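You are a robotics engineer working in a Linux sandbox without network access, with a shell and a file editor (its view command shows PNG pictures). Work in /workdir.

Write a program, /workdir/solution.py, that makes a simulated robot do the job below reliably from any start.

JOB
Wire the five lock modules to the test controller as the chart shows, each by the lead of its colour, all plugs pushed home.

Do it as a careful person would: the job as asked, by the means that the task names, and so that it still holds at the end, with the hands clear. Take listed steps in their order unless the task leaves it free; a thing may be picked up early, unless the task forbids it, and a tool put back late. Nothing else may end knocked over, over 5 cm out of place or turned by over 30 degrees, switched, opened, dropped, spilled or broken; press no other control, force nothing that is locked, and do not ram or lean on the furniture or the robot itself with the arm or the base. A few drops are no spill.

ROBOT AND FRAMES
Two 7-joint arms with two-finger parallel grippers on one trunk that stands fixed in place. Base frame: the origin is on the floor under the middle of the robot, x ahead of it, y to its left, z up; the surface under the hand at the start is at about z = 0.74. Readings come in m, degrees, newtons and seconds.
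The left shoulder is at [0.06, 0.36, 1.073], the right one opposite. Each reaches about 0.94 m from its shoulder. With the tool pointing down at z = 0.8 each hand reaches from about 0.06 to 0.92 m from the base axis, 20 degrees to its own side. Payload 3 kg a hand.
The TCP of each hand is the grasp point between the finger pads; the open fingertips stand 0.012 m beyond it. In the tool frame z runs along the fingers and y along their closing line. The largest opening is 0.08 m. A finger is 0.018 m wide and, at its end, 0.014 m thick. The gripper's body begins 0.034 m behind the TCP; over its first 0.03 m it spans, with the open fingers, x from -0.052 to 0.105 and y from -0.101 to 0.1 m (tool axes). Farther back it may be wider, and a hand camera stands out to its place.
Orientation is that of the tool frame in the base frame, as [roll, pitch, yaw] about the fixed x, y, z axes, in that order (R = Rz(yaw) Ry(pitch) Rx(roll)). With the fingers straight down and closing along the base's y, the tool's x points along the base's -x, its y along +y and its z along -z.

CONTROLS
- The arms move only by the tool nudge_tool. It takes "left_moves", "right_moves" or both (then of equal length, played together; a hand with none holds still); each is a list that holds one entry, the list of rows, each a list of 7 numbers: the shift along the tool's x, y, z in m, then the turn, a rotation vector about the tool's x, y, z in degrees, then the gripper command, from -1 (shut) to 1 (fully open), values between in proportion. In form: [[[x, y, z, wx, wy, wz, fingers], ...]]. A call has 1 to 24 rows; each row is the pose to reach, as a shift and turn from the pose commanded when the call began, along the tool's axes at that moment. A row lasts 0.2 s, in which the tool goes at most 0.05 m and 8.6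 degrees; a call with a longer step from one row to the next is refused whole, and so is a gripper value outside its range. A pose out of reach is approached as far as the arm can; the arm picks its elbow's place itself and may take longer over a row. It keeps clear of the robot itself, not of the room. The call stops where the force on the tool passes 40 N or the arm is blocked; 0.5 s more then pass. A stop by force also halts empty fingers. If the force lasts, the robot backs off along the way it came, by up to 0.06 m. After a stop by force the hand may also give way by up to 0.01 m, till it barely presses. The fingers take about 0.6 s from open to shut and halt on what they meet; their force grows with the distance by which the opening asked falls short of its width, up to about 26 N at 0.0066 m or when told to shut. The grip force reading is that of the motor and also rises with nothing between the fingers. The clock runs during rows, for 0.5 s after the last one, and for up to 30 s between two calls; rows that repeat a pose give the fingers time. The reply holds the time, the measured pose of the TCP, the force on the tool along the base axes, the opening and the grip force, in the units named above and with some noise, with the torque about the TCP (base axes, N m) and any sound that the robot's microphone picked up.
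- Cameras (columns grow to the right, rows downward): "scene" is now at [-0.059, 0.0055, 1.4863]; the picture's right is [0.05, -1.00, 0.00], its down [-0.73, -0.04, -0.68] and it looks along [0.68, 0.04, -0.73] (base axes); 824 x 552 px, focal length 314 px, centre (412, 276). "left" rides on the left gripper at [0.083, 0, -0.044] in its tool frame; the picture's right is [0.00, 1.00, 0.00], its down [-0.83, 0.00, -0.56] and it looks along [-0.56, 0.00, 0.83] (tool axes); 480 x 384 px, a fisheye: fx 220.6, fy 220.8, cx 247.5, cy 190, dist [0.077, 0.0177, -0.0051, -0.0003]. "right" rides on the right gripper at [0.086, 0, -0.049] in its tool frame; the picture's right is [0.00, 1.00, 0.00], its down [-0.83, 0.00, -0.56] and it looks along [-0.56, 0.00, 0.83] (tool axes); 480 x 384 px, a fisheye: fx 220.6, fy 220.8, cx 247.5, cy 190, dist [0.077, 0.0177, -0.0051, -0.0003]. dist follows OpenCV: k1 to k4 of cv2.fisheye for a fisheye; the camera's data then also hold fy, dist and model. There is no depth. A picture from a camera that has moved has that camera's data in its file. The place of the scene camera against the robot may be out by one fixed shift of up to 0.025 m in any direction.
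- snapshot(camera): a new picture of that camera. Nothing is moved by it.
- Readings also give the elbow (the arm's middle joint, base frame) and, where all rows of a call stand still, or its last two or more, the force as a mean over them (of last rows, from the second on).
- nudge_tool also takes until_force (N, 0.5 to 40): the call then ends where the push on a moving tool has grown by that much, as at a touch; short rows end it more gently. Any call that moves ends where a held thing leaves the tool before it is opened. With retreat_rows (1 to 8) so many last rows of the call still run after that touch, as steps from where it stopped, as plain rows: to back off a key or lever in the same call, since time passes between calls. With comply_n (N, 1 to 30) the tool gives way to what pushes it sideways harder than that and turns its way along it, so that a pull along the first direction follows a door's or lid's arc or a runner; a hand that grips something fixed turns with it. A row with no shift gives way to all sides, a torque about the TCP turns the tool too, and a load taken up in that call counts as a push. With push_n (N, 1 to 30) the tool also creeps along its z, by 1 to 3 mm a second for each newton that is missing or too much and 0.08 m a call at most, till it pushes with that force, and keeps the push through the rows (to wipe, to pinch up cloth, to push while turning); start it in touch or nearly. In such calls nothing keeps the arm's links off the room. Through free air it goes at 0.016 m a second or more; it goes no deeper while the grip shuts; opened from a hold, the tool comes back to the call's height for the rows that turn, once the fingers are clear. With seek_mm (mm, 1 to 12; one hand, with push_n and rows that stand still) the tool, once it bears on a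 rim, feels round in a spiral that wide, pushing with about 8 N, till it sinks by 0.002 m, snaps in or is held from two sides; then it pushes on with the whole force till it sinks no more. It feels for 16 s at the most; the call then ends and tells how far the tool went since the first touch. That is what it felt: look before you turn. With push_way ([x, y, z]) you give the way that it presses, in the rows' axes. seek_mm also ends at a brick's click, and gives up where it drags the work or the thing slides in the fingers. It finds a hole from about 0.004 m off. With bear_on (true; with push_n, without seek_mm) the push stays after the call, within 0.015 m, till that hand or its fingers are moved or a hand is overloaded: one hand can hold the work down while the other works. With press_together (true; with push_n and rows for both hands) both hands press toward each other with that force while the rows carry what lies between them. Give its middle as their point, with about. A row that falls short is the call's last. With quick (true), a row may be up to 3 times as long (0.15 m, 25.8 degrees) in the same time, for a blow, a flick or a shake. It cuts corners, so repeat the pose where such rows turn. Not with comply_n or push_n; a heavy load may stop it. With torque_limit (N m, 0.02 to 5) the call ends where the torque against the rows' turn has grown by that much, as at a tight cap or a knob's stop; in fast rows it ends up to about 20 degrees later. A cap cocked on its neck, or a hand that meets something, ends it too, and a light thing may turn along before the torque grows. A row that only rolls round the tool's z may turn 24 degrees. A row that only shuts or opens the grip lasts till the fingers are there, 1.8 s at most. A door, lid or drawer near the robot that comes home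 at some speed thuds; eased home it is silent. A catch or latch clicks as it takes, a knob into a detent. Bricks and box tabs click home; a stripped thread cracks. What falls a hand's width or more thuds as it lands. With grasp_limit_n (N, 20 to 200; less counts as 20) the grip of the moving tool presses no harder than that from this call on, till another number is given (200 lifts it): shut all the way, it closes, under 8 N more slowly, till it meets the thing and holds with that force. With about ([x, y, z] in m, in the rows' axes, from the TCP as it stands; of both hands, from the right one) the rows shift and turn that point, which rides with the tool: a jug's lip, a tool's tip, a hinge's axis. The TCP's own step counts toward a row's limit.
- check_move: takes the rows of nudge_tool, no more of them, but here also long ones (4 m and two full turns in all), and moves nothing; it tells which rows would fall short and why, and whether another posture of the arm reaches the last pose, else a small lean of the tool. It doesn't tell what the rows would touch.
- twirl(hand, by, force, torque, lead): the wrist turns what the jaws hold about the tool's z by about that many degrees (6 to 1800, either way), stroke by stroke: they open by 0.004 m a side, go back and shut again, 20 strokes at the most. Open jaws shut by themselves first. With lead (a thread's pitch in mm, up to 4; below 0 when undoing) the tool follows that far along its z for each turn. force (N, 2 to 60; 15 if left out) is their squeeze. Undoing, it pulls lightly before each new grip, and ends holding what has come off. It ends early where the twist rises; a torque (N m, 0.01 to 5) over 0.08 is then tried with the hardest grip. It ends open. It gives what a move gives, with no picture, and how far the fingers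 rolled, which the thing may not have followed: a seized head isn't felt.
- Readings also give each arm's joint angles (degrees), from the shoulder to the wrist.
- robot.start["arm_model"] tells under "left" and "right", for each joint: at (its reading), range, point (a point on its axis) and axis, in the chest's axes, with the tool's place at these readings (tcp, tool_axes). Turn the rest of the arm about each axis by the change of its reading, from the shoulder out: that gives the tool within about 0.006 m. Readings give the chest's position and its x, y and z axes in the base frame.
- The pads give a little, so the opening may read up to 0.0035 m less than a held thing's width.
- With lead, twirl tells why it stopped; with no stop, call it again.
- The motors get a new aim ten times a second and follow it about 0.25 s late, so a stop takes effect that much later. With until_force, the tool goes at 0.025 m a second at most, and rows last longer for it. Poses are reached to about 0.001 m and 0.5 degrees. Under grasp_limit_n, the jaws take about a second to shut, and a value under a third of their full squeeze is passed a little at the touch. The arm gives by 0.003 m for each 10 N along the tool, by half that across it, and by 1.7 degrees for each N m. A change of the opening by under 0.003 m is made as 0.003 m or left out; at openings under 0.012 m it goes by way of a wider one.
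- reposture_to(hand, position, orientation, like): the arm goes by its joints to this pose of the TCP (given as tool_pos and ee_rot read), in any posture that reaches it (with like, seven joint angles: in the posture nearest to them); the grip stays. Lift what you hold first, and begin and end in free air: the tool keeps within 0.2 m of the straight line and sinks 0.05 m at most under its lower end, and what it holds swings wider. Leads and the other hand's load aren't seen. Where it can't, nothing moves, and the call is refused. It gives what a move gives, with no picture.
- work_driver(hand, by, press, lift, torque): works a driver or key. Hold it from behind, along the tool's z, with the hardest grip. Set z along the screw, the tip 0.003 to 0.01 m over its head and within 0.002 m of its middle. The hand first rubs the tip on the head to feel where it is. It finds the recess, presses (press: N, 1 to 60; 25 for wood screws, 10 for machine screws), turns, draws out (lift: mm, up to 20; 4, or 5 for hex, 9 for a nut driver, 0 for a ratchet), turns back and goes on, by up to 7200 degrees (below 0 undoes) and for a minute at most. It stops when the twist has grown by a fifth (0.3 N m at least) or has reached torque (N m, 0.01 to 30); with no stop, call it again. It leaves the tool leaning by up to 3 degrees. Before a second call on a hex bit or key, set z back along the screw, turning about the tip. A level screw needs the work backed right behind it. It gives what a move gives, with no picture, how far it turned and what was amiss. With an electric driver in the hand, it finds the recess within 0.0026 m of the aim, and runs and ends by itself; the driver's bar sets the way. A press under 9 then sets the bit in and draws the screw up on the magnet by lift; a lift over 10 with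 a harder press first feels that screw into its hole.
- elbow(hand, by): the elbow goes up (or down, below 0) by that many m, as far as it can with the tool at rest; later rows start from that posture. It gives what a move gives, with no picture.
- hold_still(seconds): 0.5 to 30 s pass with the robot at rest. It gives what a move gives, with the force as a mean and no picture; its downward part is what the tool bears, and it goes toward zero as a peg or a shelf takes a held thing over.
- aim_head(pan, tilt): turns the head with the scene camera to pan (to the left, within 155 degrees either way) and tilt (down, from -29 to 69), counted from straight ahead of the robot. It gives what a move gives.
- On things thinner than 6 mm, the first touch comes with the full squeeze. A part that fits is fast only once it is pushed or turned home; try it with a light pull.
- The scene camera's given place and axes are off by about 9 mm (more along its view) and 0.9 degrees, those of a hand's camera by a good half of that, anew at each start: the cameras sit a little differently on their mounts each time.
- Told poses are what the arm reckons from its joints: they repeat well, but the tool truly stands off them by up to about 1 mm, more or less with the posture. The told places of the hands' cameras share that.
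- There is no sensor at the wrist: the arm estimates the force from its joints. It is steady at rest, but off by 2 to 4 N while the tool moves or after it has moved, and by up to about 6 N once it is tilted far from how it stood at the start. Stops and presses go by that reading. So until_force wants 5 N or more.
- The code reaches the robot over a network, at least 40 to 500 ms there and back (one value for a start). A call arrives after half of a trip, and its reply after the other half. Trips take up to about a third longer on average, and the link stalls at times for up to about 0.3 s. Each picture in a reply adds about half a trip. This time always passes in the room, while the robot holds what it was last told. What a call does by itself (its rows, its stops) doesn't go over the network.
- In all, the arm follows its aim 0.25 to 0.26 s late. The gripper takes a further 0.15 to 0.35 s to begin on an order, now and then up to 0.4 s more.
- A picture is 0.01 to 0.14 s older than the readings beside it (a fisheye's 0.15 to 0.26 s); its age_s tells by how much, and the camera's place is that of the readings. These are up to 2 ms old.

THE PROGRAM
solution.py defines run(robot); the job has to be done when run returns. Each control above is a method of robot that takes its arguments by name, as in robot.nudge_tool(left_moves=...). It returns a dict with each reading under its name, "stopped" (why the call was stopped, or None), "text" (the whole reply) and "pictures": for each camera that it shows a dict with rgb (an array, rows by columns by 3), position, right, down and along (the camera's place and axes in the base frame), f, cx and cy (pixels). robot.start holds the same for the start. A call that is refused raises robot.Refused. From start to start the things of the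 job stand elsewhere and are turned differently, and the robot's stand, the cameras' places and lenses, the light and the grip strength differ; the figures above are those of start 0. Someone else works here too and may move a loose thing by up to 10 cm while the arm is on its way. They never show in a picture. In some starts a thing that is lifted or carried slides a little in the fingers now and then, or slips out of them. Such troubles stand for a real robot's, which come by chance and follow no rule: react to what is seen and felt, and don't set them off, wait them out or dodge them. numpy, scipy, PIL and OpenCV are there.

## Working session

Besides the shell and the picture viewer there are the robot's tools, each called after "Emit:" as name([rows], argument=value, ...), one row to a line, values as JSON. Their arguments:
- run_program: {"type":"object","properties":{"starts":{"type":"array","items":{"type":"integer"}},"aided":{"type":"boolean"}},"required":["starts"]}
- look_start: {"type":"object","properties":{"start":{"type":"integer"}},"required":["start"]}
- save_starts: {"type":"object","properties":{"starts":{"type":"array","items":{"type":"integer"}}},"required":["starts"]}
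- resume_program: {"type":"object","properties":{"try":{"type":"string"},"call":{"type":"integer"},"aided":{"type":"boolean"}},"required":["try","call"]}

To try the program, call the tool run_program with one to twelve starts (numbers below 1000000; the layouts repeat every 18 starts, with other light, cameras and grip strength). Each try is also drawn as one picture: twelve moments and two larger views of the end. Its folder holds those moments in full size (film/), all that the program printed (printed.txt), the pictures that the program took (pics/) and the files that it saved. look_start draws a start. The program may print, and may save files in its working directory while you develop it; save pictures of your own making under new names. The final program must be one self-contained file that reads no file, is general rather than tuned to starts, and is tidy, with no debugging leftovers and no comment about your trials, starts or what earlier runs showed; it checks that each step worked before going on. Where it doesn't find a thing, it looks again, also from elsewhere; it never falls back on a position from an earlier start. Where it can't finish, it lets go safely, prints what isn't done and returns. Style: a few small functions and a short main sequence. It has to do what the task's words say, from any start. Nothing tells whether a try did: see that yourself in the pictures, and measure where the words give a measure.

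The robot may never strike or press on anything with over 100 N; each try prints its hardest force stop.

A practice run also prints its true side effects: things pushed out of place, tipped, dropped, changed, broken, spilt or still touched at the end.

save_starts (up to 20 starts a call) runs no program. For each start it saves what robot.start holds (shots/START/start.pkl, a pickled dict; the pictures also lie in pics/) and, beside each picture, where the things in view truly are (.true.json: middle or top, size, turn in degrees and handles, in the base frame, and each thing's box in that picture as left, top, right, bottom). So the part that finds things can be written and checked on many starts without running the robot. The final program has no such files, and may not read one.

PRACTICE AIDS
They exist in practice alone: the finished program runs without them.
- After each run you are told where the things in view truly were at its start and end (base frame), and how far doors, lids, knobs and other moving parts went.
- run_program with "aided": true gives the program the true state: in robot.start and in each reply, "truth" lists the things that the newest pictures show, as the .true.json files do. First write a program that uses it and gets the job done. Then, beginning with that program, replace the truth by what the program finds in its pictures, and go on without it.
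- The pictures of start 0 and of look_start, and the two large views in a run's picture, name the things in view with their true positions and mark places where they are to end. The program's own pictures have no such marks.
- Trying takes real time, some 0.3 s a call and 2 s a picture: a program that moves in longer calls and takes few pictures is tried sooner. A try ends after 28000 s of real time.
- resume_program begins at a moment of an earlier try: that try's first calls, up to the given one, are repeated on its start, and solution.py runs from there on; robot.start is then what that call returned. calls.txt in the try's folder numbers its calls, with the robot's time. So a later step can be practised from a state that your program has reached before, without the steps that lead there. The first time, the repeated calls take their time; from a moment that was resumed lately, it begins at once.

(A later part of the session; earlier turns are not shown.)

```bash
cd /workdir && sed -n 1,400p solution.py
```

```text
"""Wires the five lock modules to the test controller.

The hand cameras find the rig's sockets and the plugs. The hands take a lead by both plugs and push
these home in turn; a plug that lies badly is first laid at a free spot. After every step the
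robot looks again.

Work is planned in the bench frame: its origin lies on the table under the controller's middle
socket, x runs into the sockets, y to the left, z up. Lengths are in m, angles in degrees.
"""
import functools
import itertools
import time
from collections import Counter, namedtuple

import cv2
import numpy as np
from numpy.linalg import inv
from scipy import ndimage
from scipy.optimize import least_squares
from scipy.spatial.transform import Rotation

HANDS = {"left": 1, "right": -1}
TABLE_Z, TABLE_EDGE = 0.74, -0.272

# The rig. Cases: (y of the middle, half width, height). Sockets, from the left: (y, kind).
CASES = {"FINGER": (0.248, 0.041, 0.065), "KEYPAD": (0.158, 0.042, 0.065),
         "controller": (0.0, 0.110, 0.069), "MOTOR": (-0.1577, 0.041, 0.065),
         "DOOR": (-0.2407, 0.034, 0.065), "POWER": (-0.3236, 0.041, 0.065)}
SOCKETS = {"FINGER": (0.248, "flat"), "KEYPAD": (0.158, "flat"), "J1": (0.084, "barrel"),
           "J2": (0.042, "flat"), "J3": (0.0, "barrel"), "J4": (-0.042, "flat"),
           "J5": (-0.084, "jack"), "MOTOR": (-0.1577, "barrel"), "DOOR": (-0.2407, "jack"),
           "POWER": (-0.3236, "barrel")}
SOCKET_Z = 0.036

# By kind, a socket's width and height and a pin's length; a plug's length, width and height.
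OPENING = {"flat": (0.0135, 0.0055), "barrel": (0.0065, 0.0065), "jack": (0.0047, 0.0047)}
PIN = {"flat": 0.008, "barrel": 0.009, "jack": 0.013}
BODY = np.array([0.027, 0.016, 0.012])

# The chart: each lead's two sockets, the left one first.
WIRING = {"white": ("FINGER", "J2"), "red": ("J1", "MOTOR"), "blue": ("KEYPAD", "J4"),
          "green": ("J5", "DOOR"), "yellow": ("J3", "POWER")}
COLOUR = {name: colour for colour, names in WIRING.items() for name in names}


class GiveUp(Exception):
    """The job can't be finished."""


# ---------------------------------------------------------------- geometry

def frame(position=(0, 0, 0), heading=0.0, pitch=0.0, roll=0.0):
    """A 4x4 pose; a positive pitch raises its x axis."""
    pose = np.eye(4)
    pose[:3, :3] = Rotation.from_euler("xyz", [roll, -pitch, heading], degrees=True).as_matrix()
    pose[:3, 3] = position
    return pose


def angles(pose):
    """Heading, pitch and roll, as frame() takes them."""
    roll, pitch, heading = Rotation.from_matrix(pose[:3, :3]).as_euler("xyz", degrees=True)
    return np.array([heading, -pitch, roll])


def carry(pose, points):
    """Points given in a pose's own frame, in the frame outside."""
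    return np.asarray(points, float) @ pose[:3, :3].T + pose[:3, 3]


def wrap(angle):
    return (angle + 180.0) % 360.0 - 180.0


def grid(*axes):
    return np.stack(np.meshgrid(*axes, indexing="ij"), -1)


def flat(xs, ys, z):
    """A level grid of points."""
    return grid(xs, ys, [z])[:, :, 0]


def raised(pose, height):
    return frame((0, 0, height)) @ pose


def at_height(pose, z):
    return raised(pose, z - pose[2, 3])


def apart(a, b):
    """The distance of two poses, seen from above."""
    return np.linalg.norm(a[:2, 3] - b[:2, 3])


def socket_at(name):
    return np.array([0.0, SOCKETS[name][0], SOCKET_Z])


class View:
    """A picture together with the pose of its camera."""

    def __init__(self, picture, pose):
        self.picture, self.pose = picture, pose
        self.rgb = picture["rgb"].astype(np.float32)
        self.centre = np.array([picture["cx"], picture["cy"]])
        self.focal = np.array([picture["f"], picture.get("fy", picture["f"])])

    def pixels(self, points, pose=None):
        p = carry(inv(self.pose if pose is None else pose), points)
        if "dist" not in self.picture:
            return self.centre + self.focal * p[..., :2] / p[..., 2:]
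        r = np.hypot(p[..., :1], p[..., 1:2]) + 1e-12
        t = np.arctan2(r, p[..., 2:])
        bent = t * np.polyval([*self.picture["dist"][::-1], 1.0], t * t)
        return self.centre + self.focal * p[..., :2] / r * bent

    def sample(self, points, image=None):
        """What the picture shows at a 2-D array of points."""
        uv = self.pixels(points).astype(np.float32)
        return cv2.remap(self.rgb if image is None else image, uv, None, cv2.INTER_LINEAR)

    def colours(self):
        """How strongly each pixel shows each lead's colour; a plug's top reaches about 1."""
        table = self.sample(flat(np.arange(-0.25, -0.03, 0.005), self.pose[1, 3] + np.arange(-0.15, 0.15, 0.005), 0))
        table = np.median(table[table.max(2) > 20], 0)
        rgb, headroom = self.rgb / table, np.clip(0.6 * (250 / table.min() - 1), 0.15, 0.3)
        grey = rgb.mean(2)
        plain = np.where((np.ptp(rgb, axis=2) < 0.25 * grey) & (grey > 0.6), grey, 1.0)
        shade = cv2.dilate(cv2.medianBlur(np.minimum(plain * 128, 255).astype(np.uint8), 81), np.ones((35, 35)))
        rgb = rgb * 128 / shade[..., None]
        r, g, b = np.moveaxis(np.where(self.rgb > 245, rgb.max(2, keepdims=True), rgb), 2, 0)
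        maps = {"red": (r - np.maximum(g, b) - np.abs(g - b)) / 0.7, "green": (g - np.maximum(r, b)) / 0.4,
                "blue": (b - np.maximum(r, g)) / 0.5, "yellow": (np.minimum(r, g) - b) / 0.5}
        maps = {colour: np.clip(m, 0, 1.2) for colour, m in maps.items()}
        white = np.clip((np.min([r, g, b], 0) - 1) / headroom + (self.rgb.min(2) > 249), -0.15, 1)
        return {**maps, "white": np.where(sum(maps.values()) > 0.25, np.float32(-0.15), white)}


def told_pose(picture):
    """The pose of a picture's camera in the base frame, as the robot gives it."""
    pose = np.eye(4)
    axes = np.column_stack([picture[k] for k in ("right", "down", "along")])
    pose[:3, :3] = Rotation.from_matrix(axes).as_matrix()
    pose[:3, 3] = picture["position"]
    return pose


# ---------------------------------------------------------------- finding the rig

def rig_pattern(step):
    """Points on and round the rig, with the brightness and warmth that they should show."""
    rows, black_parts = [], {"KEYPAD": [(0.044, 0.10), (0.044, 0.13)], "POWER": [(0.025, 0.077)]}
    for y in np.arange(-0.40, 0.33, step):
        case = next((n for n, (mid, half, _) in CASES.items() if abs(y - mid) < half), None)
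        beside = not -0.366 < y < 0.29
        label = case == "controller" and abs((y + 0.021) % 0.042 - 0.021) < 0.015
        if beside:
            rows += [(x, y, 0.0, 0.6, 0.0) for x in (-0.02, 0.0, 0.02)]
            continue
        top = CASES[case][2] if case else 0.065
        front, lid, warm = {None: (0.15, 0.3, 0.0), "controller": (0.25, 0.5, -1.0)}.get(case, (0.45, 0.8, 1.0))
        rows += [(-0.022, y, 0.0, 0.6, 0.0)]
        rows += [(0.0, y, z, front, warm) for z in (0.012, 0.024, 0.043)]
        rows += [(0.0, y, 0.055, *((0.45, 0.0) if label else (front, warm))),
                 (0.013, y, top, *((0.85, 0.0) if label else (lid, warm))), (0.023, y, top, lid, warm)]
        if case in black_parts and abs(y - CASES[case][0]) < 0.032:
            rows += [(x, y, z, 0.1, 0.0) for x, z in black_parts[case]]
    rows = np.array(rows)
    return rows[:, :3], rows[:, 3:]


def match_rig(view, xs, ys, headings, step):
    """The place (x, y, heading) among the given ones where the view looks most like the rig."""
    points, wanted = rig_pattern(step)
    rgb = cv2.GaussianBlur(view.rgb, (0, 0), 0.8) + 8
    warmth = np.log(rgb[..., 0] / rgb[..., 2])
    looks = np.dstack([np.log(rgb.mean(2)), np.clip(warmth - np.median(warmth), -0.2, 0.2)])
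    wanted = (wanted - wanted.mean(0)) / wanted.std(0)
    shifts = grid(xs, ys, [TABLE_Z]).reshape(-1, 1, 3)
    best = (-1.0, None)
    for heading in headings:
        seen = view.sample(shifts + carry(frame(heading=heading), points), looks)
        seen -= seen.mean(1, keepdims=True)
        score = ((seen * wanted).mean(1) / (seen.std(1) + 0.02)).mean(1)
        k = score.argmax()
        best = max(best, (score[k], (*shifts[k, 0, :2], heading)), key=lambda b: b[0])
    return best[0], np.array(best[1])


def rig_in_scene(view):
    """The score and place of the rig, from a coarse search over the table and then a fine one."""
    _, (x, y, heading) = match_rig(view, np.arange(0.45, 0.95, 0.012), np.arange(-0.35, 0.35, 0.012),
                                   np.arange(-30, 31, 3.0), 0.014)
    near = np.arange(-0.016, 0.017, 0.002)
    return match_rig(view, x + near, y + near, heading + np.arange(-3, 3.1, 0.5), 0.005)


def rig_from_hand(view):
    """The shift and turn of the bench frame that puts the near sockets on dark spots, or None."""
    light, eye = np.log(cv2.GaussianBlur(view.rgb.mean(2), (0, 0), 0.6) + 4), view.pose[:3, 3]
    ring = [(0, 0, 0), (0, 0.01, 0), (0, -0.01, 0), *grid([0], [-0.007, 0, 0.007], [-0.007, 0.007]).reshape(-1, 3)]
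    points = np.array([socket_at(name) + ring for name in SOCKETS if faces(view, name)])
    shifts = grid(np.arange(-0.055, 0.055, 0.0015), np.arange(-0.055, 0.055, 0.0015), [0]).reshape(-1, 1, 3)
    best, found = 0.55, None
    for heading in np.arange(-4, 4.1, 0.5):
        turn = frame((0, eye[1], 0), heading) @ frame((0, -eye[1], 0))
        seen = view.sample(carry(turn, points.reshape(-1, 3) + shifts), light).reshape(len(shifts), len(points), -1)
        score = np.tanh(np.maximum(seen[..., 1:].min(2) - seen[..., 0], 0) / 0.35).mean(1)
        if score.max() > best:
            best, found = score.max(), turn @ frame(shifts[score.argmax(), 0])
    return found


def faces(view, name):
    """Whether the camera sees that socket from the front."""
    way = socket_at(name) - view.pose[:3, 3]
    return abs(way[1]) < 0.95 * way[0]


# ---------------------------------------------------------------- the robot

TURN_OVER = np.diag([-1.0, 1.0, -1.0, 1.0])


class Cell:
    """The robot in the bench frame. A hand's pose has its origin at the TCP, x pointing away
    from the camera, y along the closing line and z from the fingers up to the wrist."""

    def __init__(self, robot):
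        self.robot, self.state = robot, robot.start
        self.bench = {hand: frame((0, 0, TABLE_Z)) for hand in HANDS}
        self.lens_fix = {hand: np.eye(4) for hand in HANDS}
        self.fingers = {hand: 0.08 for hand in HANDS}
        self.sounds, self.snagged = "", False

    def call(self, control, **arguments):
        """Whether the call was accepted and ran to its end."""
        try:
            reply = getattr(self.robot, control)(**arguments)
        except self.robot.Refused:
            return False
        self.sounds += str(reply.get("heard", ""))
        self.state = {**self.state, **reply}
        return not reply.get("stopped")

    def heard(self, sound):
        """Whether that sound came up since it was last asked about."""
        before, self.sounds = self.sounds, self.sounds.replace(sound, "")
        return sound in before

    def pose(self, hand):
        tool = np.eye(4)
        tool[:3, :3] = Rotation.from_euler("xyz", self.state[hand + "_ee_rot"], degrees=True).as_matrix()
        tool[:3, 3] = self.state[hand + "_tool_pos"]
        return inv(self.bench[hand]) @ tool @ TURN_OVER

    def is_at(self, hand, pose):
        miss = inv(pose) @ self.pose(hand)
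        return np.linalg.norm(miss[:3, 3]) < 0.005 and np.linalg.norm(angles(miss)) < 4

    def width(self, hand):
        return self.state[hand + "_grip_width"]

    def holds(self, hand):
        return self.fingers[hand] == 0 and self.width(hand) > 0.008

    def rows(self, steps):
        """The arguments of a call; steps holds each moving hand's poses relative to its present one."""
        def row(hand, step):
            step = TURN_OVER @ step @ TURN_OVER
            turn = Rotation.from_matrix(step[:3, :3]).as_rotvec(degrees=True)
            return [*step[:3, 3].tolist(), *turn.tolist(), self.fingers[hand] / 0.04 - 1]

        return {hand + "_moves": [[row(hand, step) for step in poses]] for hand, poses in steps.items()}

    def in_step(self, paths, step, turn_step):
        """Equally many poses for each hand, from where it is through its list of poses."""
        rows = {hand: rows_along([self.pose(hand), *path], step, turn_step) for hand, path in paths.items()}
        count = max(map(len, rows.values()), default=0)
        return {hand: [r[k * len(r) // count] for k in range(count)] for hand, r in rows.items()}, count

    def can_follow(self, paths):
        rows, _ = self.in_step(paths, 0.3, 40)
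        reply = self.robot.check_move(**self.rows({hand: inv(self.pose(hand)) @ r for hand, r in rows.items()}))
        return "would fall short" not in reply["text"]

    def move(self, paths, step=0.045, **options):
        """Takes each hand through its list of poses; whether they all arrived."""
        rows, count = self.in_step(paths, step, 8)
        ends = {hand: self.pose(hand) for hand in paths}
        for k in range(0, count, 24):
            steps = {hand: inv(ends[hand]) @ r[k:k + 24] for hand, r in rows.items()}
            ends = {hand: r[k:k + 24][-1] for hand, r in rows.items()}
            ran = self.call("nudge_tool", **self.rows(steps), **options)
            if not (ran and all(self.is_at(hand, end) for hand, end in ends.items())):
                return False
        return True

    def push(self, hand, force, seconds, **options):
        """Presses toward the rig."""
        still = self.rows({hand: [np.eye(4)] * round(seconds / 0.2)})
        way = (self.pose(hand) @ TURN_OVER)[0, :3].tolist()
        self.call("nudge_tool", **still, push_n=force, push_way=way, **options)

    def grip(self, hand, opening):
        self.fingers[hand] = opening
        self.call("nudge_tool", **self.rows({hand: [np.eye(4)]}))
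        return self.width(hand)

    def pull(self, hand):
        """The way that something draws a hand along the table, or None."""
        force = self.state[hand + "_force"] @ self.bench[hand][:3, :3] * (1, 1, 0)
        return force / np.linalg.norm(force) if np.linalg.norm(force) > 6 else None

    def rise(self, hand):
        """Takes an empty hand high up. It gives way to a cable that has caught on a finger, till that slides off."""
        for _ in range(6):
            if (way := self.pull(hand)) is not None:
                self.snagged, slack = True, frame(0.04 * way) @ self.pose(hand)
                slack[0, 3] = min(slack[0, 3], -0.06)
                self.move({hand: [slack]})
            if self.move({hand: [at_height(self.pose(hand), 0.3)]}, until_force=8):
                return

    def unwind(self, hand):
        """Brings the arm back to the posture that it began in, high over its side of the table."""
        rest = frame((-0.16, 0.36 * HANDS[hand], 0.3), 0, -15)
        self.rise(hand)
        tool = self.bench[hand] @ rest @ TURN_OVER
        if not self.call("reposture_to", hand=hand, position=tool[:3, 3].tolist(),
                         orientation=Rotation.from_matrix(tool[:3, :3]).as_euler("xyz", degrees=True).tolist(),
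                         like=self.robot.start[hand + "_joint angles"]):
            self.move({hand: [rest]})

    def windup(self, hand):
        """How far the upper arm or the forearm has rolled."""
        return np.abs(self.state[hand + "_joint angles"])[[2, 4]].max()

    def travel(self, poses, windup=100):
        """Takes both empty hands to poses in free air, if need be from a fresh posture."""
        paths = {hand: [pose] for hand, pose in poses.items()}
        arrived = all(self.windup(hand) < 110 and self.pull(hand) is None for hand in HANDS) and self.move(paths)
        wound = [hand for hand in HANDS if not arrived or self.windup(hand) > windup]
        for hand in wound:
            self.unwind(hand)
        return not wound or self.move(paths)

    def look(self, hand):
        """A picture from a hand's camera, once the picture has caught up with the arm."""
        time.sleep(0.25)
        self.call("snapshot", camera=hand)
        picture = self.state["pictures"][hand]
        return View(picture, self.camera(hand, picture))

    def camera(self, hand, picture):
        """The calibrated pose of the camera that took a picture."""
        return inv(self.bench[hand]) @ told_pose(picture) @ self.lens_fix[hand]


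def rows_along(poses, step, turn_step):
    """Poses in straight lines through the given ones; the heading never passes through 180."""
    rows = []
    for a, b in zip(poses, poses[1:]):
        shift, turn = b[:3, 3] - a[:3, 3], angles(b) - angles(a)
        count = int(max(np.linalg.norm(shift) / step, np.linalg.norm(turn) / turn_step)) + 1
        rows += [frame(a[:3, 3] + shift * k, *(angles(a) + turn * k)) for k in np.arange(1, count + 1) / count]
    return rows


# ---------------------------------------------------------------- calibration

# Where the hands look at the sockets from, for as long as needed: x, z, the left y, the right y.
SOCKET_LOOKS = ((-0.11, 0.115, 0.14, -0.16), (-0.065, 0.075, 0.02, -0.26), (-0.065, 0.075, 0.21, -0.06),
                (-0.09, 0.09, 0.10, -0.20), (-0.13, 0.10, 0.18, -0.10), (-0.08, 0.065, 0.06, -0.24))


def pad_points(cell, hand):
    y = cell.width(hand) / 2 + 0.0055
    return carry(cell.pose(hand), [[0.0007, y, -0.003], [0.0007, -y, -0.003]])


def find_pads(views, expected):
    """The pixels of the two pads, which alone are black in all the views, or None."""
    light = cv2.GaussianBlur(np.max([view.rgb.max(2) for view in views], 0), (0, 0), 0.7)
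    found = []
    for u, v in views[-1].pixels(expected).astype(int):
        window = light[v - 55:v + 55, u - 45:u + 45]
        dark = np.percentile(window, 4)
        mask = ndimage.binary_opening(window < dark + 0.33 * (np.median(window) - dark), np.ones((3, 3)))
        blobs, _ = ndimage.label(mask)
        sizes = np.bincount(blobs[mask], minlength=2)
        if not 650 < sizes.max() < 2200:
            return None
        found.append(np.array(ndimage.center_of_mass(blobs == sizes.argmax()))[::-1] + (u - 45, v - 55))
    return np.array(found)
```

```bash
cd /workdir && sed -n 400,780p solution.py
```

```text
def find_socket(view, name, reach=0.007):
    """The middle of an empty socket, in the plane of the rig's face, or None."""
    res, (width, height) = 0.0002, OPENING[SOCKETS[name][1]]
    points = socket_at(name) + grid([0.0], *(np.arange(-n, n + 1) * res for n in (
        round((reach + width / 2 + 0.002) / res), round((reach + height / 2 + 0.002) / res))))[0]
    light = np.log(view.sample(points).mean(2) + 4)
    model = np.zeros((round(width / res) + 20 | 1, round(height / res) + 20 | 1), np.float32)
    model[10:-10, 10:-10] = -1
    if SOCKETS[name][1] != "flat":
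        model[np.linalg.norm(np.indices(model.shape) - len(model) // 2, axis=0) * res > width / 2] = 0
    match = cv2.matchTemplate(light, cv2.GaussianBlur(model, (0, 0), 2.5), cv2.TM_CCOEFF_NORMED)
    i, j = np.unravel_index(match.argmax(), match.shape)
    if match[i, j] < 0.65 or not (0 < i < match.shape[0] - 1 and 0 < j < match.shape[1] - 1):
        return None
    return points[i + model.shape[0] // 2, j + model.shape[1] // 2]


def sockets_seen(view):
    """(view, name, pixel) of the empty sockets that are near and face the camera."""
    points = {name: find_socket(view, name) for name in SOCKETS if faces(view, name)}
    return [(view, name, view.pixels(point)) for name, point in points.items() if point is not None]


def adjust(cell, hand, pads, sockets):
    """Fits the camera's seat and the bench frame to the sightings; gives the error in pixels.

    pads is (view, base-frame points, pixels); sockets holds (view, name, pixel).
    """
    def misses(p):
        fix, bench = frame(p[:3], *p[3:6]), frame(p[6:9], p[9])
        view, points, pixels = pads
        errors = [view.pixels(points, told_pose(view.picture) @ fix) - pixels]
        errors += [v.pixels(carry(bench, socket_at(name)), told_pose(v.picture) @ fix) - pixel
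                   for v, name, pixel in sockets]
        priors = [p[:3] / 0.02, p[3:6] / 0.5, (p[6:] - start[6:]) / [1, 1, np.inf, 100], [(p[8] - TABLE_Z) / 0.0012]]
        return np.concatenate([np.vstack(errors).ravel() / 0.5, *priors])

    start = np.concatenate([np.zeros(6), cell.bench[hand][:3, 3], angles(cell.bench[hand])[:1]])
    fit = least_squares(misses, start, loss="soft_l1", f_scale=2.0, x_scale=[0.002] * 3 + [1] * 3 + [0.002] * 3 + [1])
    cell.lens_fix[hand], cell.bench[hand] = frame(fit.x[:3], *fit.x[3:6]), frame(fit.x[6:9], fit.x[9])
    return 0.5 * np.median(np.abs(fit.fun[:-11]))


def sight_pads(cell):
    """Each hand's pads as its camera shows them over several spots of the table."""
    views, pads = {hand: [] for hand in HANDS}, {}
    for x, y in ((-0.22, 0.22), (-0.17, 0.30), (-0.20, 0.38), (-0.15, 0.42)):
        cell.move({hand: [frame((x, side * y, 0.075), 0, -15)] for hand, side in HANDS.items()})
        for hand in HANDS:
            views[hand].append(cell.look(hand))
            points = pad_points(cell, hand)
            pixels = find_pads(views[hand], points)
            if len(views[hand]) > 1 and pixels is not None:
                pads[hand] = views[hand][-1], carry(cell.bench[hand], points), pixels
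        if len(pads) == 2:
            return pads
    raise GiveUp("the cameras can't be calibrated")


def sight_rig(cell):
    """The bench frame, roughly, as the scene camera shows it."""
    for next_tilt in (40, 55, 47):
        picture = cell.state["pictures"]["scene"]
        score, (x, y, heading) = rig_in_scene(View(picture, told_pose(picture)))
        if score > 0.5:
            return frame((x, y, TABLE_Z), heading)
        cell.call("aim_head", pan=0, tilt=next_tilt)
        cell.call("snapshot", camera="scene")
    raise GiveUp("the controller can't be found")


def calibrate(cell):
    """Finds the rig, and where each hand's camera truly sits, from its pads and the sockets."""
    cell.bench = dict.fromkeys(HANDS, sight_rig(cell))
    pads, sockets = sight_pads(cell), {hand: [] for hand in HANDS}
    errors = {hand: adjust(cell, hand, pads[hand], []) for hand in HANDS}
    for x, z, *ys in SOCKET_LOOKS:
        cell.move({hand: [frame((x, y, z), 0, 27)] for hand, y in zip(HANDS, ys)})
        for hand in HANDS:
            view = cell.look(hand)
            if not sockets[hand]:
                correction = rig_from_hand(view)
                if correction is None:
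                    continue
                cell.bench[hand] = cell.bench[hand] @ correction
                view.pose = cell.camera(hand, view.picture)
            sockets[hand] += sockets_seen(view)
            errors[hand] = adjust(cell, hand, pads[hand], sockets[hand])
        if all(len(sockets[hand]) > 12 and errors[hand] < 0.6 for hand in HANDS):
            return
    raise GiveUp("the sockets can't be made out")


# ---------------------------------------------------------------- seeing the plugs

Plug = namedtuple("Plug", "colour pose view score socket", defaults=[None])


@functools.cache
def top_kernel(res, heading, width):
    """A filter that answers to a plug's top face: strong inside, and weaker just outside."""
    span = np.arange(-round(0.021 / res), round(0.021 / res) + 1) * res
    local = np.abs(carry(frame(heading=-heading), flat(span, span, 0))[..., :2]) - (BODY[0] / 2, width / 2)

    def within(x, y):
        return np.clip(((x, y) - local) / res + 0.5, 0, 1).prod(2)

    body, w = within(0, 0), 0.003
    parts = [(0.5, body), (0.5, body - within(-w, 0)), (0.5, body - within(0, -w)),
             (-0.5, within(w, 0) - body), (-0.5, within(0, w) - body)]
    return sum(weight * part / part.sum() for weight, part in parts).astype(np.float32)


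def cable_behind(view, colour, pose):
    """How plainly a cable of that colour leaves the plug's rear."""
    strip = carry(pose, flat(-np.arange(0.016, 0.046, 0.001), np.arange(-0.015, 0.0151, 0.001), -0.001))
    seen = view.sample(strip, view.colours[colour])
    return (seen[:, 5:-5] - np.maximum(seen[:, :-10], seen[:, 10:])).max(1).mean()


def distinct(plugs):
    """The plainest plugs first, without repeated sightings."""
    plugs = sorted(plugs, key=lambda plug: -plug.score)
    return [a for k, a in enumerate(plugs) if all(apart(a.pose, b.pose) > 0.016 for b in plugs[:k])]


def clutter(view, colour, points):
    """Whether a lead of another colour shows at each of these points."""
    others = [m > 0.35 for name, m in view.colours.items() if name != colour]
    return view.sample(points, np.any(others, 0).astype(np.float32))


def uncovered(view, colour, points, res):
    """The colour at a grid of points, carried on under other cables that lie across it."""
    def disc(radius):
        return cv2.getStructuringElement(cv2.MORPH_ELLIPSE, (2 * round(radius / res) + 1,) * 2)

    seen = view.sample(points, view.colours[colour])
    covered = cv2.dilate(clutter(view, colour, points), disc(0.001)) > 0.5
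    guess = np.maximum(cv2.morphologyEx(seen, cv2.MORPH_CLOSE, disc(0.005)), 0.5 * cv2.dilate(seen, disc(0.004)))
    return np.where(covered, guess, seen)


def find_plugs(view, colour, xs, ys, res):
    """The plugs of a colour that lie on the table, flat or on their side, within those bounds."""
    found = []
    for width, height in (BODY[1:], BODY[:0:-1]):
        points = flat(np.arange(*xs, res), np.arange(*ys, res), height - 0.0005)
        x, y = points[..., 0], points[..., 1]
        on_table = (x > TABLE_EDGE) & ((x < -0.006) | (y > 0.295) | (y < -0.371))
        seen = uncovered(view, colour, points, res) * on_table
        scores = np.array([cv2.filter2D(seen, -1, top_kernel(res, heading, width), borderType=cv2.BORDER_CONSTANT)
                           for heading in range(0, 180, 10)])
        best = scores.max(0)
        while best.max() > 0.55:
            i, j = np.unravel_index(best.argmax(), best.shape)
            k = scores[:, i, j].argmax()
            before, peak, after = scores[[k - 1, k, (k + 1) % 18], i, j]
            heading = 10 * k + 5 * (before - after) / (before - 2 * peak + after - 1e-9)
            pose = max((frame((*points[i, j, :2], height / 2), heading + turn) for turn in (0, 180)),
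                       key=lambda pose: cable_behind(view, colour, pose))
            found.append(Plug(colour, pose, view, peak + 0.6 * min(cable_behind(view, colour, pose), 0.5)))
            best[np.linalg.norm(points - points[i, j], axis=2) < 0.02] = 0
    return distinct(plug for plug in found if colour != "white" or plug.score > 0.85)


def find_cable(view, colour):
    """Poses along a lead's cable, with x along it, where it lies away from the rig."""
    points = flat(np.arange(TABLE_EDGE, -0.08, 0.002), view.pose[1, 3] + np.arange(-0.3, 0.3, 0.002), 0.003)
    points, poses = points[view.sample(points, view.colours[colour]) > 0.55], []
    for point in points[::4]:
        near = points[np.linalg.norm(points - point, axis=1) < 0.012]
        if len(near) > 10:
            (width, length), ((_, x), (_, y)) = np.linalg.eigh(np.cov(near[:, :2].T))
            if length > 6 * width:
                poses.append(frame(near.mean(0), wrap(2 * np.degrees(np.arctan2(y, x))) / 2))
    return poses


def shows_plug_in(view, name):
    """How plainly a plug of the right colour sticks in that socket."""
    top = socket_at(name) + flat(np.arange(-0.022, -0.005, 0.002), np.arange(-0.005, 0.0051, 0.002), BODY[2] / 2)
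    return np.median(view.sample(top, view.colours[COLOUR[name]]))


def tint(view, colour):
    """A picture that is bright where a plug of that colour is."""
    r, g, b = np.moveaxis(cv2.GaussianBlur(view.rgb, (0, 0), 0.6), 2, 0)
    return {"red": r - g, "green": g - r, "blue": b - r, "yellow": r - b, "white": b}[colour]


def sticking_out(views):
    """The sockets where the plug's front stands farther off the case than at the others."""
    xs, found = np.arange(-0.008, 0.005, 0.0002), set()
    for view, names in zip(views, np.reshape(list(SOCKETS), (2, -1)).tolist()):
        tops = [view.sample(socket_at(name) + flat(xs, np.arange(-0.005, 0.0051, 0.001), BODY[2] / 2),
                            tint(view, COLOUR[name])).mean(1) for name in names]
        fronts = np.array([xs[np.argmax(top[:-10] - top[10:])] for top in tops])
        found |= set(itertools.compress(names, fronts < np.median(fronts) - 0.0015))
    return found


def loose_ends(views, colour, filled):
    """The loose plugs of a lead, each with the empty socket that it is meant for."""
    sockets = [name for name in WIRING[colour] if name not in filled]
    seated = [frame(socket_at(name) - (0.015, 0, 0)) for name in WIRING[colour] if name in filled]
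    seen = distinct(plug for view, ys in zip(views, ((-0.06, 0.55), (-0.55, 0.02))) if sockets
                    for plug in find_plugs(view, colour, (-0.3, 0.04), ys, 0.0015)
                    if all(apart(plug.pose, pose) > 0.03 for pose in seated))
    seen = sorted(seen[:len(sockets)], key=lambda plug: -plug.pose[1, 3])
    if len(seen) == 1 and seen[0].pose[1, 3] < -0.04:
        sockets = sockets[-1:]
    return [plug._replace(socket=name) for plug, name in zip(seen, sockets)]


def check_sockets(cell, job):
    """A plug that snapped in counts as home till one pops out, or till the last look. Then those
    that stick out are in doubt, and all of them if a hand has tugged at a cable."""
    job.filled = {name for name in SOCKETS if max(shows_plug_in(view, name) for view in job.views) > 0.25}
    if cell.heard("pop"):
        job.home = set()
    elif len(job.home) == len(SOCKETS):
        doubtful = SOCKETS if cell.snagged else sticking_out(job.views)
        job.home = job.filled - {name for name in doubtful if job.tried[name, "press"] < 2}
        cell.snagged = False
    job.filled |= job.home


def survey(cell, job):
    """Finds out which sockets have a plug in them and where the loose plugs lie; after a miss it
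    looks from elsewhere."""
    x, y, z = ((-0.10, 0.20, 0.21), (-0.13, 0.30, 0.18), (-0.10, 0.16, 0.17))[job.misses % 3]
    cell.fingers = dict.fromkeys(HANDS, SIDE_OPENING)
    cell.travel({hand: frame((x, side * y - 0.02, z), 0, -15) for hand, side in HANDS.items()}, windup=40)
    job.views = [cell.look(hand) for hand in HANDS]
    check_sockets(cell, job)
    job.loose = [plug for colour in WIRING for plug in loose_ends(job.views, colour, job.filled)]
    for plug in job.loose:
        job.places[plug.socket] = plug.pose
        job.rows.setdefault(plug.colour, np.mean([end.pose[0, 3] for end in job.ends(plug.colour)]))


def fit_held(view, colour, pose, height):
    """The held plug's pose, raised and pitched from the given one so that it fits the two edges that
    lie across the picture: the front of its top and, unless it is white, the foot of its rear face."""
    def drop(points):
        below, above = (view.sample(points + (0, 0, dz), image).mean(0) for dz in (-0.0005, 0.0005))
        return (below - above) / (np.abs(below) + np.abs(above) + 40)

    image = tint(view, colour)
    across = np.array([-0.7, -0.6, -0.5, 0.5, 0.6, 0.7]) * (BODY[1:].sum() - height) / 2
    edges = [grid([end * (BODY[0] / 2 - 0.0004)], across, [end * (height / 2 + 0.0006)])[0] for end in (1, -1)]
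    lifts, pitches, scores = np.arange(-0.008, 0.008, 0.0002), np.arange(-20, 21), []
    for pitch in pitches:
        front, foot = (carry(pose @ frame(pitch=pitch), edge) + np.outer(lifts, pose[:3, 2]) for edge in edges)
        scores.append(drop(front) - 0.7 * (colour != "white") * drop(foot) - 7 * np.abs(lifts) - 0.0025 * abs(pitch))
    i, j = np.unravel_index(np.argmax(scores), np.shape(scores))
    return pose @ frame((0, 0, lifts[j]), 0, pitches[i])


# ---------------------------------------------------------------- planning

# A side grip holds a plug as it goes into a socket. Its fingers may come down off the plug, at
# entry, and slide to it, brushing other cables aside. The other grips only serve to lay it elsewhere.
Grip = namedtuple("Grip", "plug hand pose entry opening turn kinds plugs_in cost", defaults=[0])
SIDE_TILT, SIDE_OPENING, END_OPENING = 12, 0.024, 0.038
# The hand's turn against the plug, the entry's offset along the plug, and the tilts to choose from.
GRIP_WAYS = ([(0, entry, [SIDE_TILT, 19]) for entry in (0, 0.012, -0.012, 0.024, -0.024, 0.036)]
             + [(180, 0, [0, 12]), (90, 0, [0, 12, 22]), (-90, 0, [0, 12, 22])])


class Progress:
    """What is known of the job so far.

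    Sets of sockets: filled, with a plug in them; home, with the plug pushed home; rolled, whose plug
    lies on its side. loose: the plugs on the table. spots: where plugs have been laid. places: where
    each socket's plug was last. rows: each lead's x when first seen. tried: attempts, by their kind.
    """

    def __init__(self):
        self.filled, self.home, self.rolled = set(), set(), set()
        self.views, self.loose, self.spots, self.tried, self.misses = [], [], [], Counter(), 0
        self.rows, self.places = {}, {name: frame((-0.15, y, 0)) for name, (y, _) in SOCKETS.items()}

    def next_lead(self):
        """The lead nearest to the rig goes first, unless it keeps giving trouble."""
        colour = min((COLOUR[name] for name in SOCKETS if name not in self.filled),
                     key=lambda colour: (self.tried[colour] // 10, -self.rows.get(colour, -1)))
        self.tried[colour] += 1
        return colour

    def plugged(self, plug):
        self.filled, self.home, self.loose = self.filled | {plug.socket}, self.home | {plug.socket}, self.others(plug)

    def laid(self, plug, spot):
        """In its new place a plug gets a fresh chance."""
        self.spots.append(plug._replace(pose=spot))
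        self.places[plug.socket] = spot
        self.rolled.discard(plug.socket)
        self.tried = Counter({kind: count for kind, count in self.tried.items() if kind[:2] != (plug.socket, 0)})

    def ends(self, colour):
        """A lead's loose plugs, the one for the module first."""
        return sorted((plug for plug in self.loose if plug.colour == colour), key=lambda plug: plug.socket not in CASES)

    def others(self, plug):
        return [other for other in self.loose if other.socket != plug.socket]

    def mate(self, plug):
        """The plug at the lead's other end, if that is loose too."""
        return next((other for other in self.others(plug) if other.colour == plug.colour), None)

    def anchor(self, plug):
        """Where the plug's cable comes from, and how far from there the plug can lie."""
        other_end, = set(WIRING[plug.colour]) - {plug.socket}
        mate = self.mate(plug)
        return (mate.pose, 0.53) if mate else (frame(socket_at(other_end) - (0.06, 0, 0)), 0.39)


def grip_pose(plug_pose, turn=0, tilt=SIDE_TILT, tip=0.005, shift=-0.003):
    """The hand over a lying plug, with the middle of its fingertips at that height."""
    x, y, _ = carry(plug_pose, (shift, 0, 0))
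    return frame((x, y, tip), angles(plug_pose)[0] + turn, tilt) @ frame((0, 0, 0.012))


def at_socket(name):
    """The hand as it holds a plug that is home."""
    return raised(grip_pose(frame(socket_at(name) - (BODY[0] / 2, 0, 0))), SOCKET_Z - BODY[2] / 2)


def stance(cell, hand, pose):
    """How far the wrist stands from the shoulder, seen from above, and how far the hand is turned outward."""
    x, y = carry(cell.bench[hand] @ pose, (0, 0, 0.207))[:2] - (0.06, 0.36 * HANDS[hand])
    return np.hypot(x, y), HANDS[hand] * (angles(pose)[0] - np.degrees(np.arctan2(y, x)))


def reaches(cell, hand, pose):
    distance, twist = stance(cell, hand, pose)
    return distance < 0.78 and -170 < twist < 140 and abs(angles(pose)[0]) < 165


def cramp(cell, hand, pose):
    """How awkward a pose is for the arm."""
    distance, twist = stance(cell, hand, pose)
    return 4 * max(0.40 - distance, 0) + 0.01 * max(twist - 110, 0)


@functools.cache
def hand_outline(opening):
    """Points on the hand's body, its camera, the wrist and the fingers."""
    fingers = [(x, side * (opening / 2 + y), z) for x in (-0.009, 0.009) for side in (-1, 1)
               for y, z in ((0, -0.012), (0.014, -0.012), (0.014, 0.004), (0.022, 0.012), (0.035, 0.022))]
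    parts = [flat([-0.021, 0.021], np.linspace(-0.102, 0.102, 21), 0.034), flat([0.055], [-0.018, 0.018], 0.043),
             flat([-0.115, -0.072], [-0.02, 0.02], 0.04), grid([-0.04, 0.055], [-0.045, 0.045], [0.12, 0.2, 0.3]),
             np.array(fingers)]
    return np.vstack([part.reshape(-1, 3) for part in parts])


def is_clear(pose, opening, filled, margin=0.004):
    """Whether the hand would be clear of the rig and of the plugs that are in it."""
    x, y, z = carry(pose, hand_outline(opening)).T
    x, at_rig = x + margin, (y > -0.366 - margin) & (y < 0.29 + margin)
    height = np.select([x > 0.08, ~at_rig, x > 0.044, x > 0.025, x > 0], [1, 0, 0.18, 0.095, 0.072])
    for name in filled:
        height = np.maximum(height, 0.044 * ((x > -0.037) & (np.abs(y - SOCKETS[name][0]) < 0.008 + margin)))
    return bool((z > height).all())


def on_plugs(points, plugs):
    """Whether any of the points lies over one of the plugs."""
    return any((np.abs(carry(inv(plug.pose), points)[..., :2]) < BODY[:2] / 2 + 0.001).all(-1).any() for plug in plugs)


def under_hand(pose, opening):
    """Points on the table between the fingers and under them."""
    level = frame((*carry(pose, (0, 0, -0.012))[:2], 0.008), angles(pose)[0])
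    along, out = np.arange(-0.010, 0.0101, 0.002), opening / 2 + np.arange(0, 0.0141, 0.002)
    between = np.arange(-opening / 2 + 0.003, opening / 2 - 0.002, 0.002)
    return carry(level, flat(along, between, 0)), carry(level, flat(along, np.r_[-out, out], 0))
```

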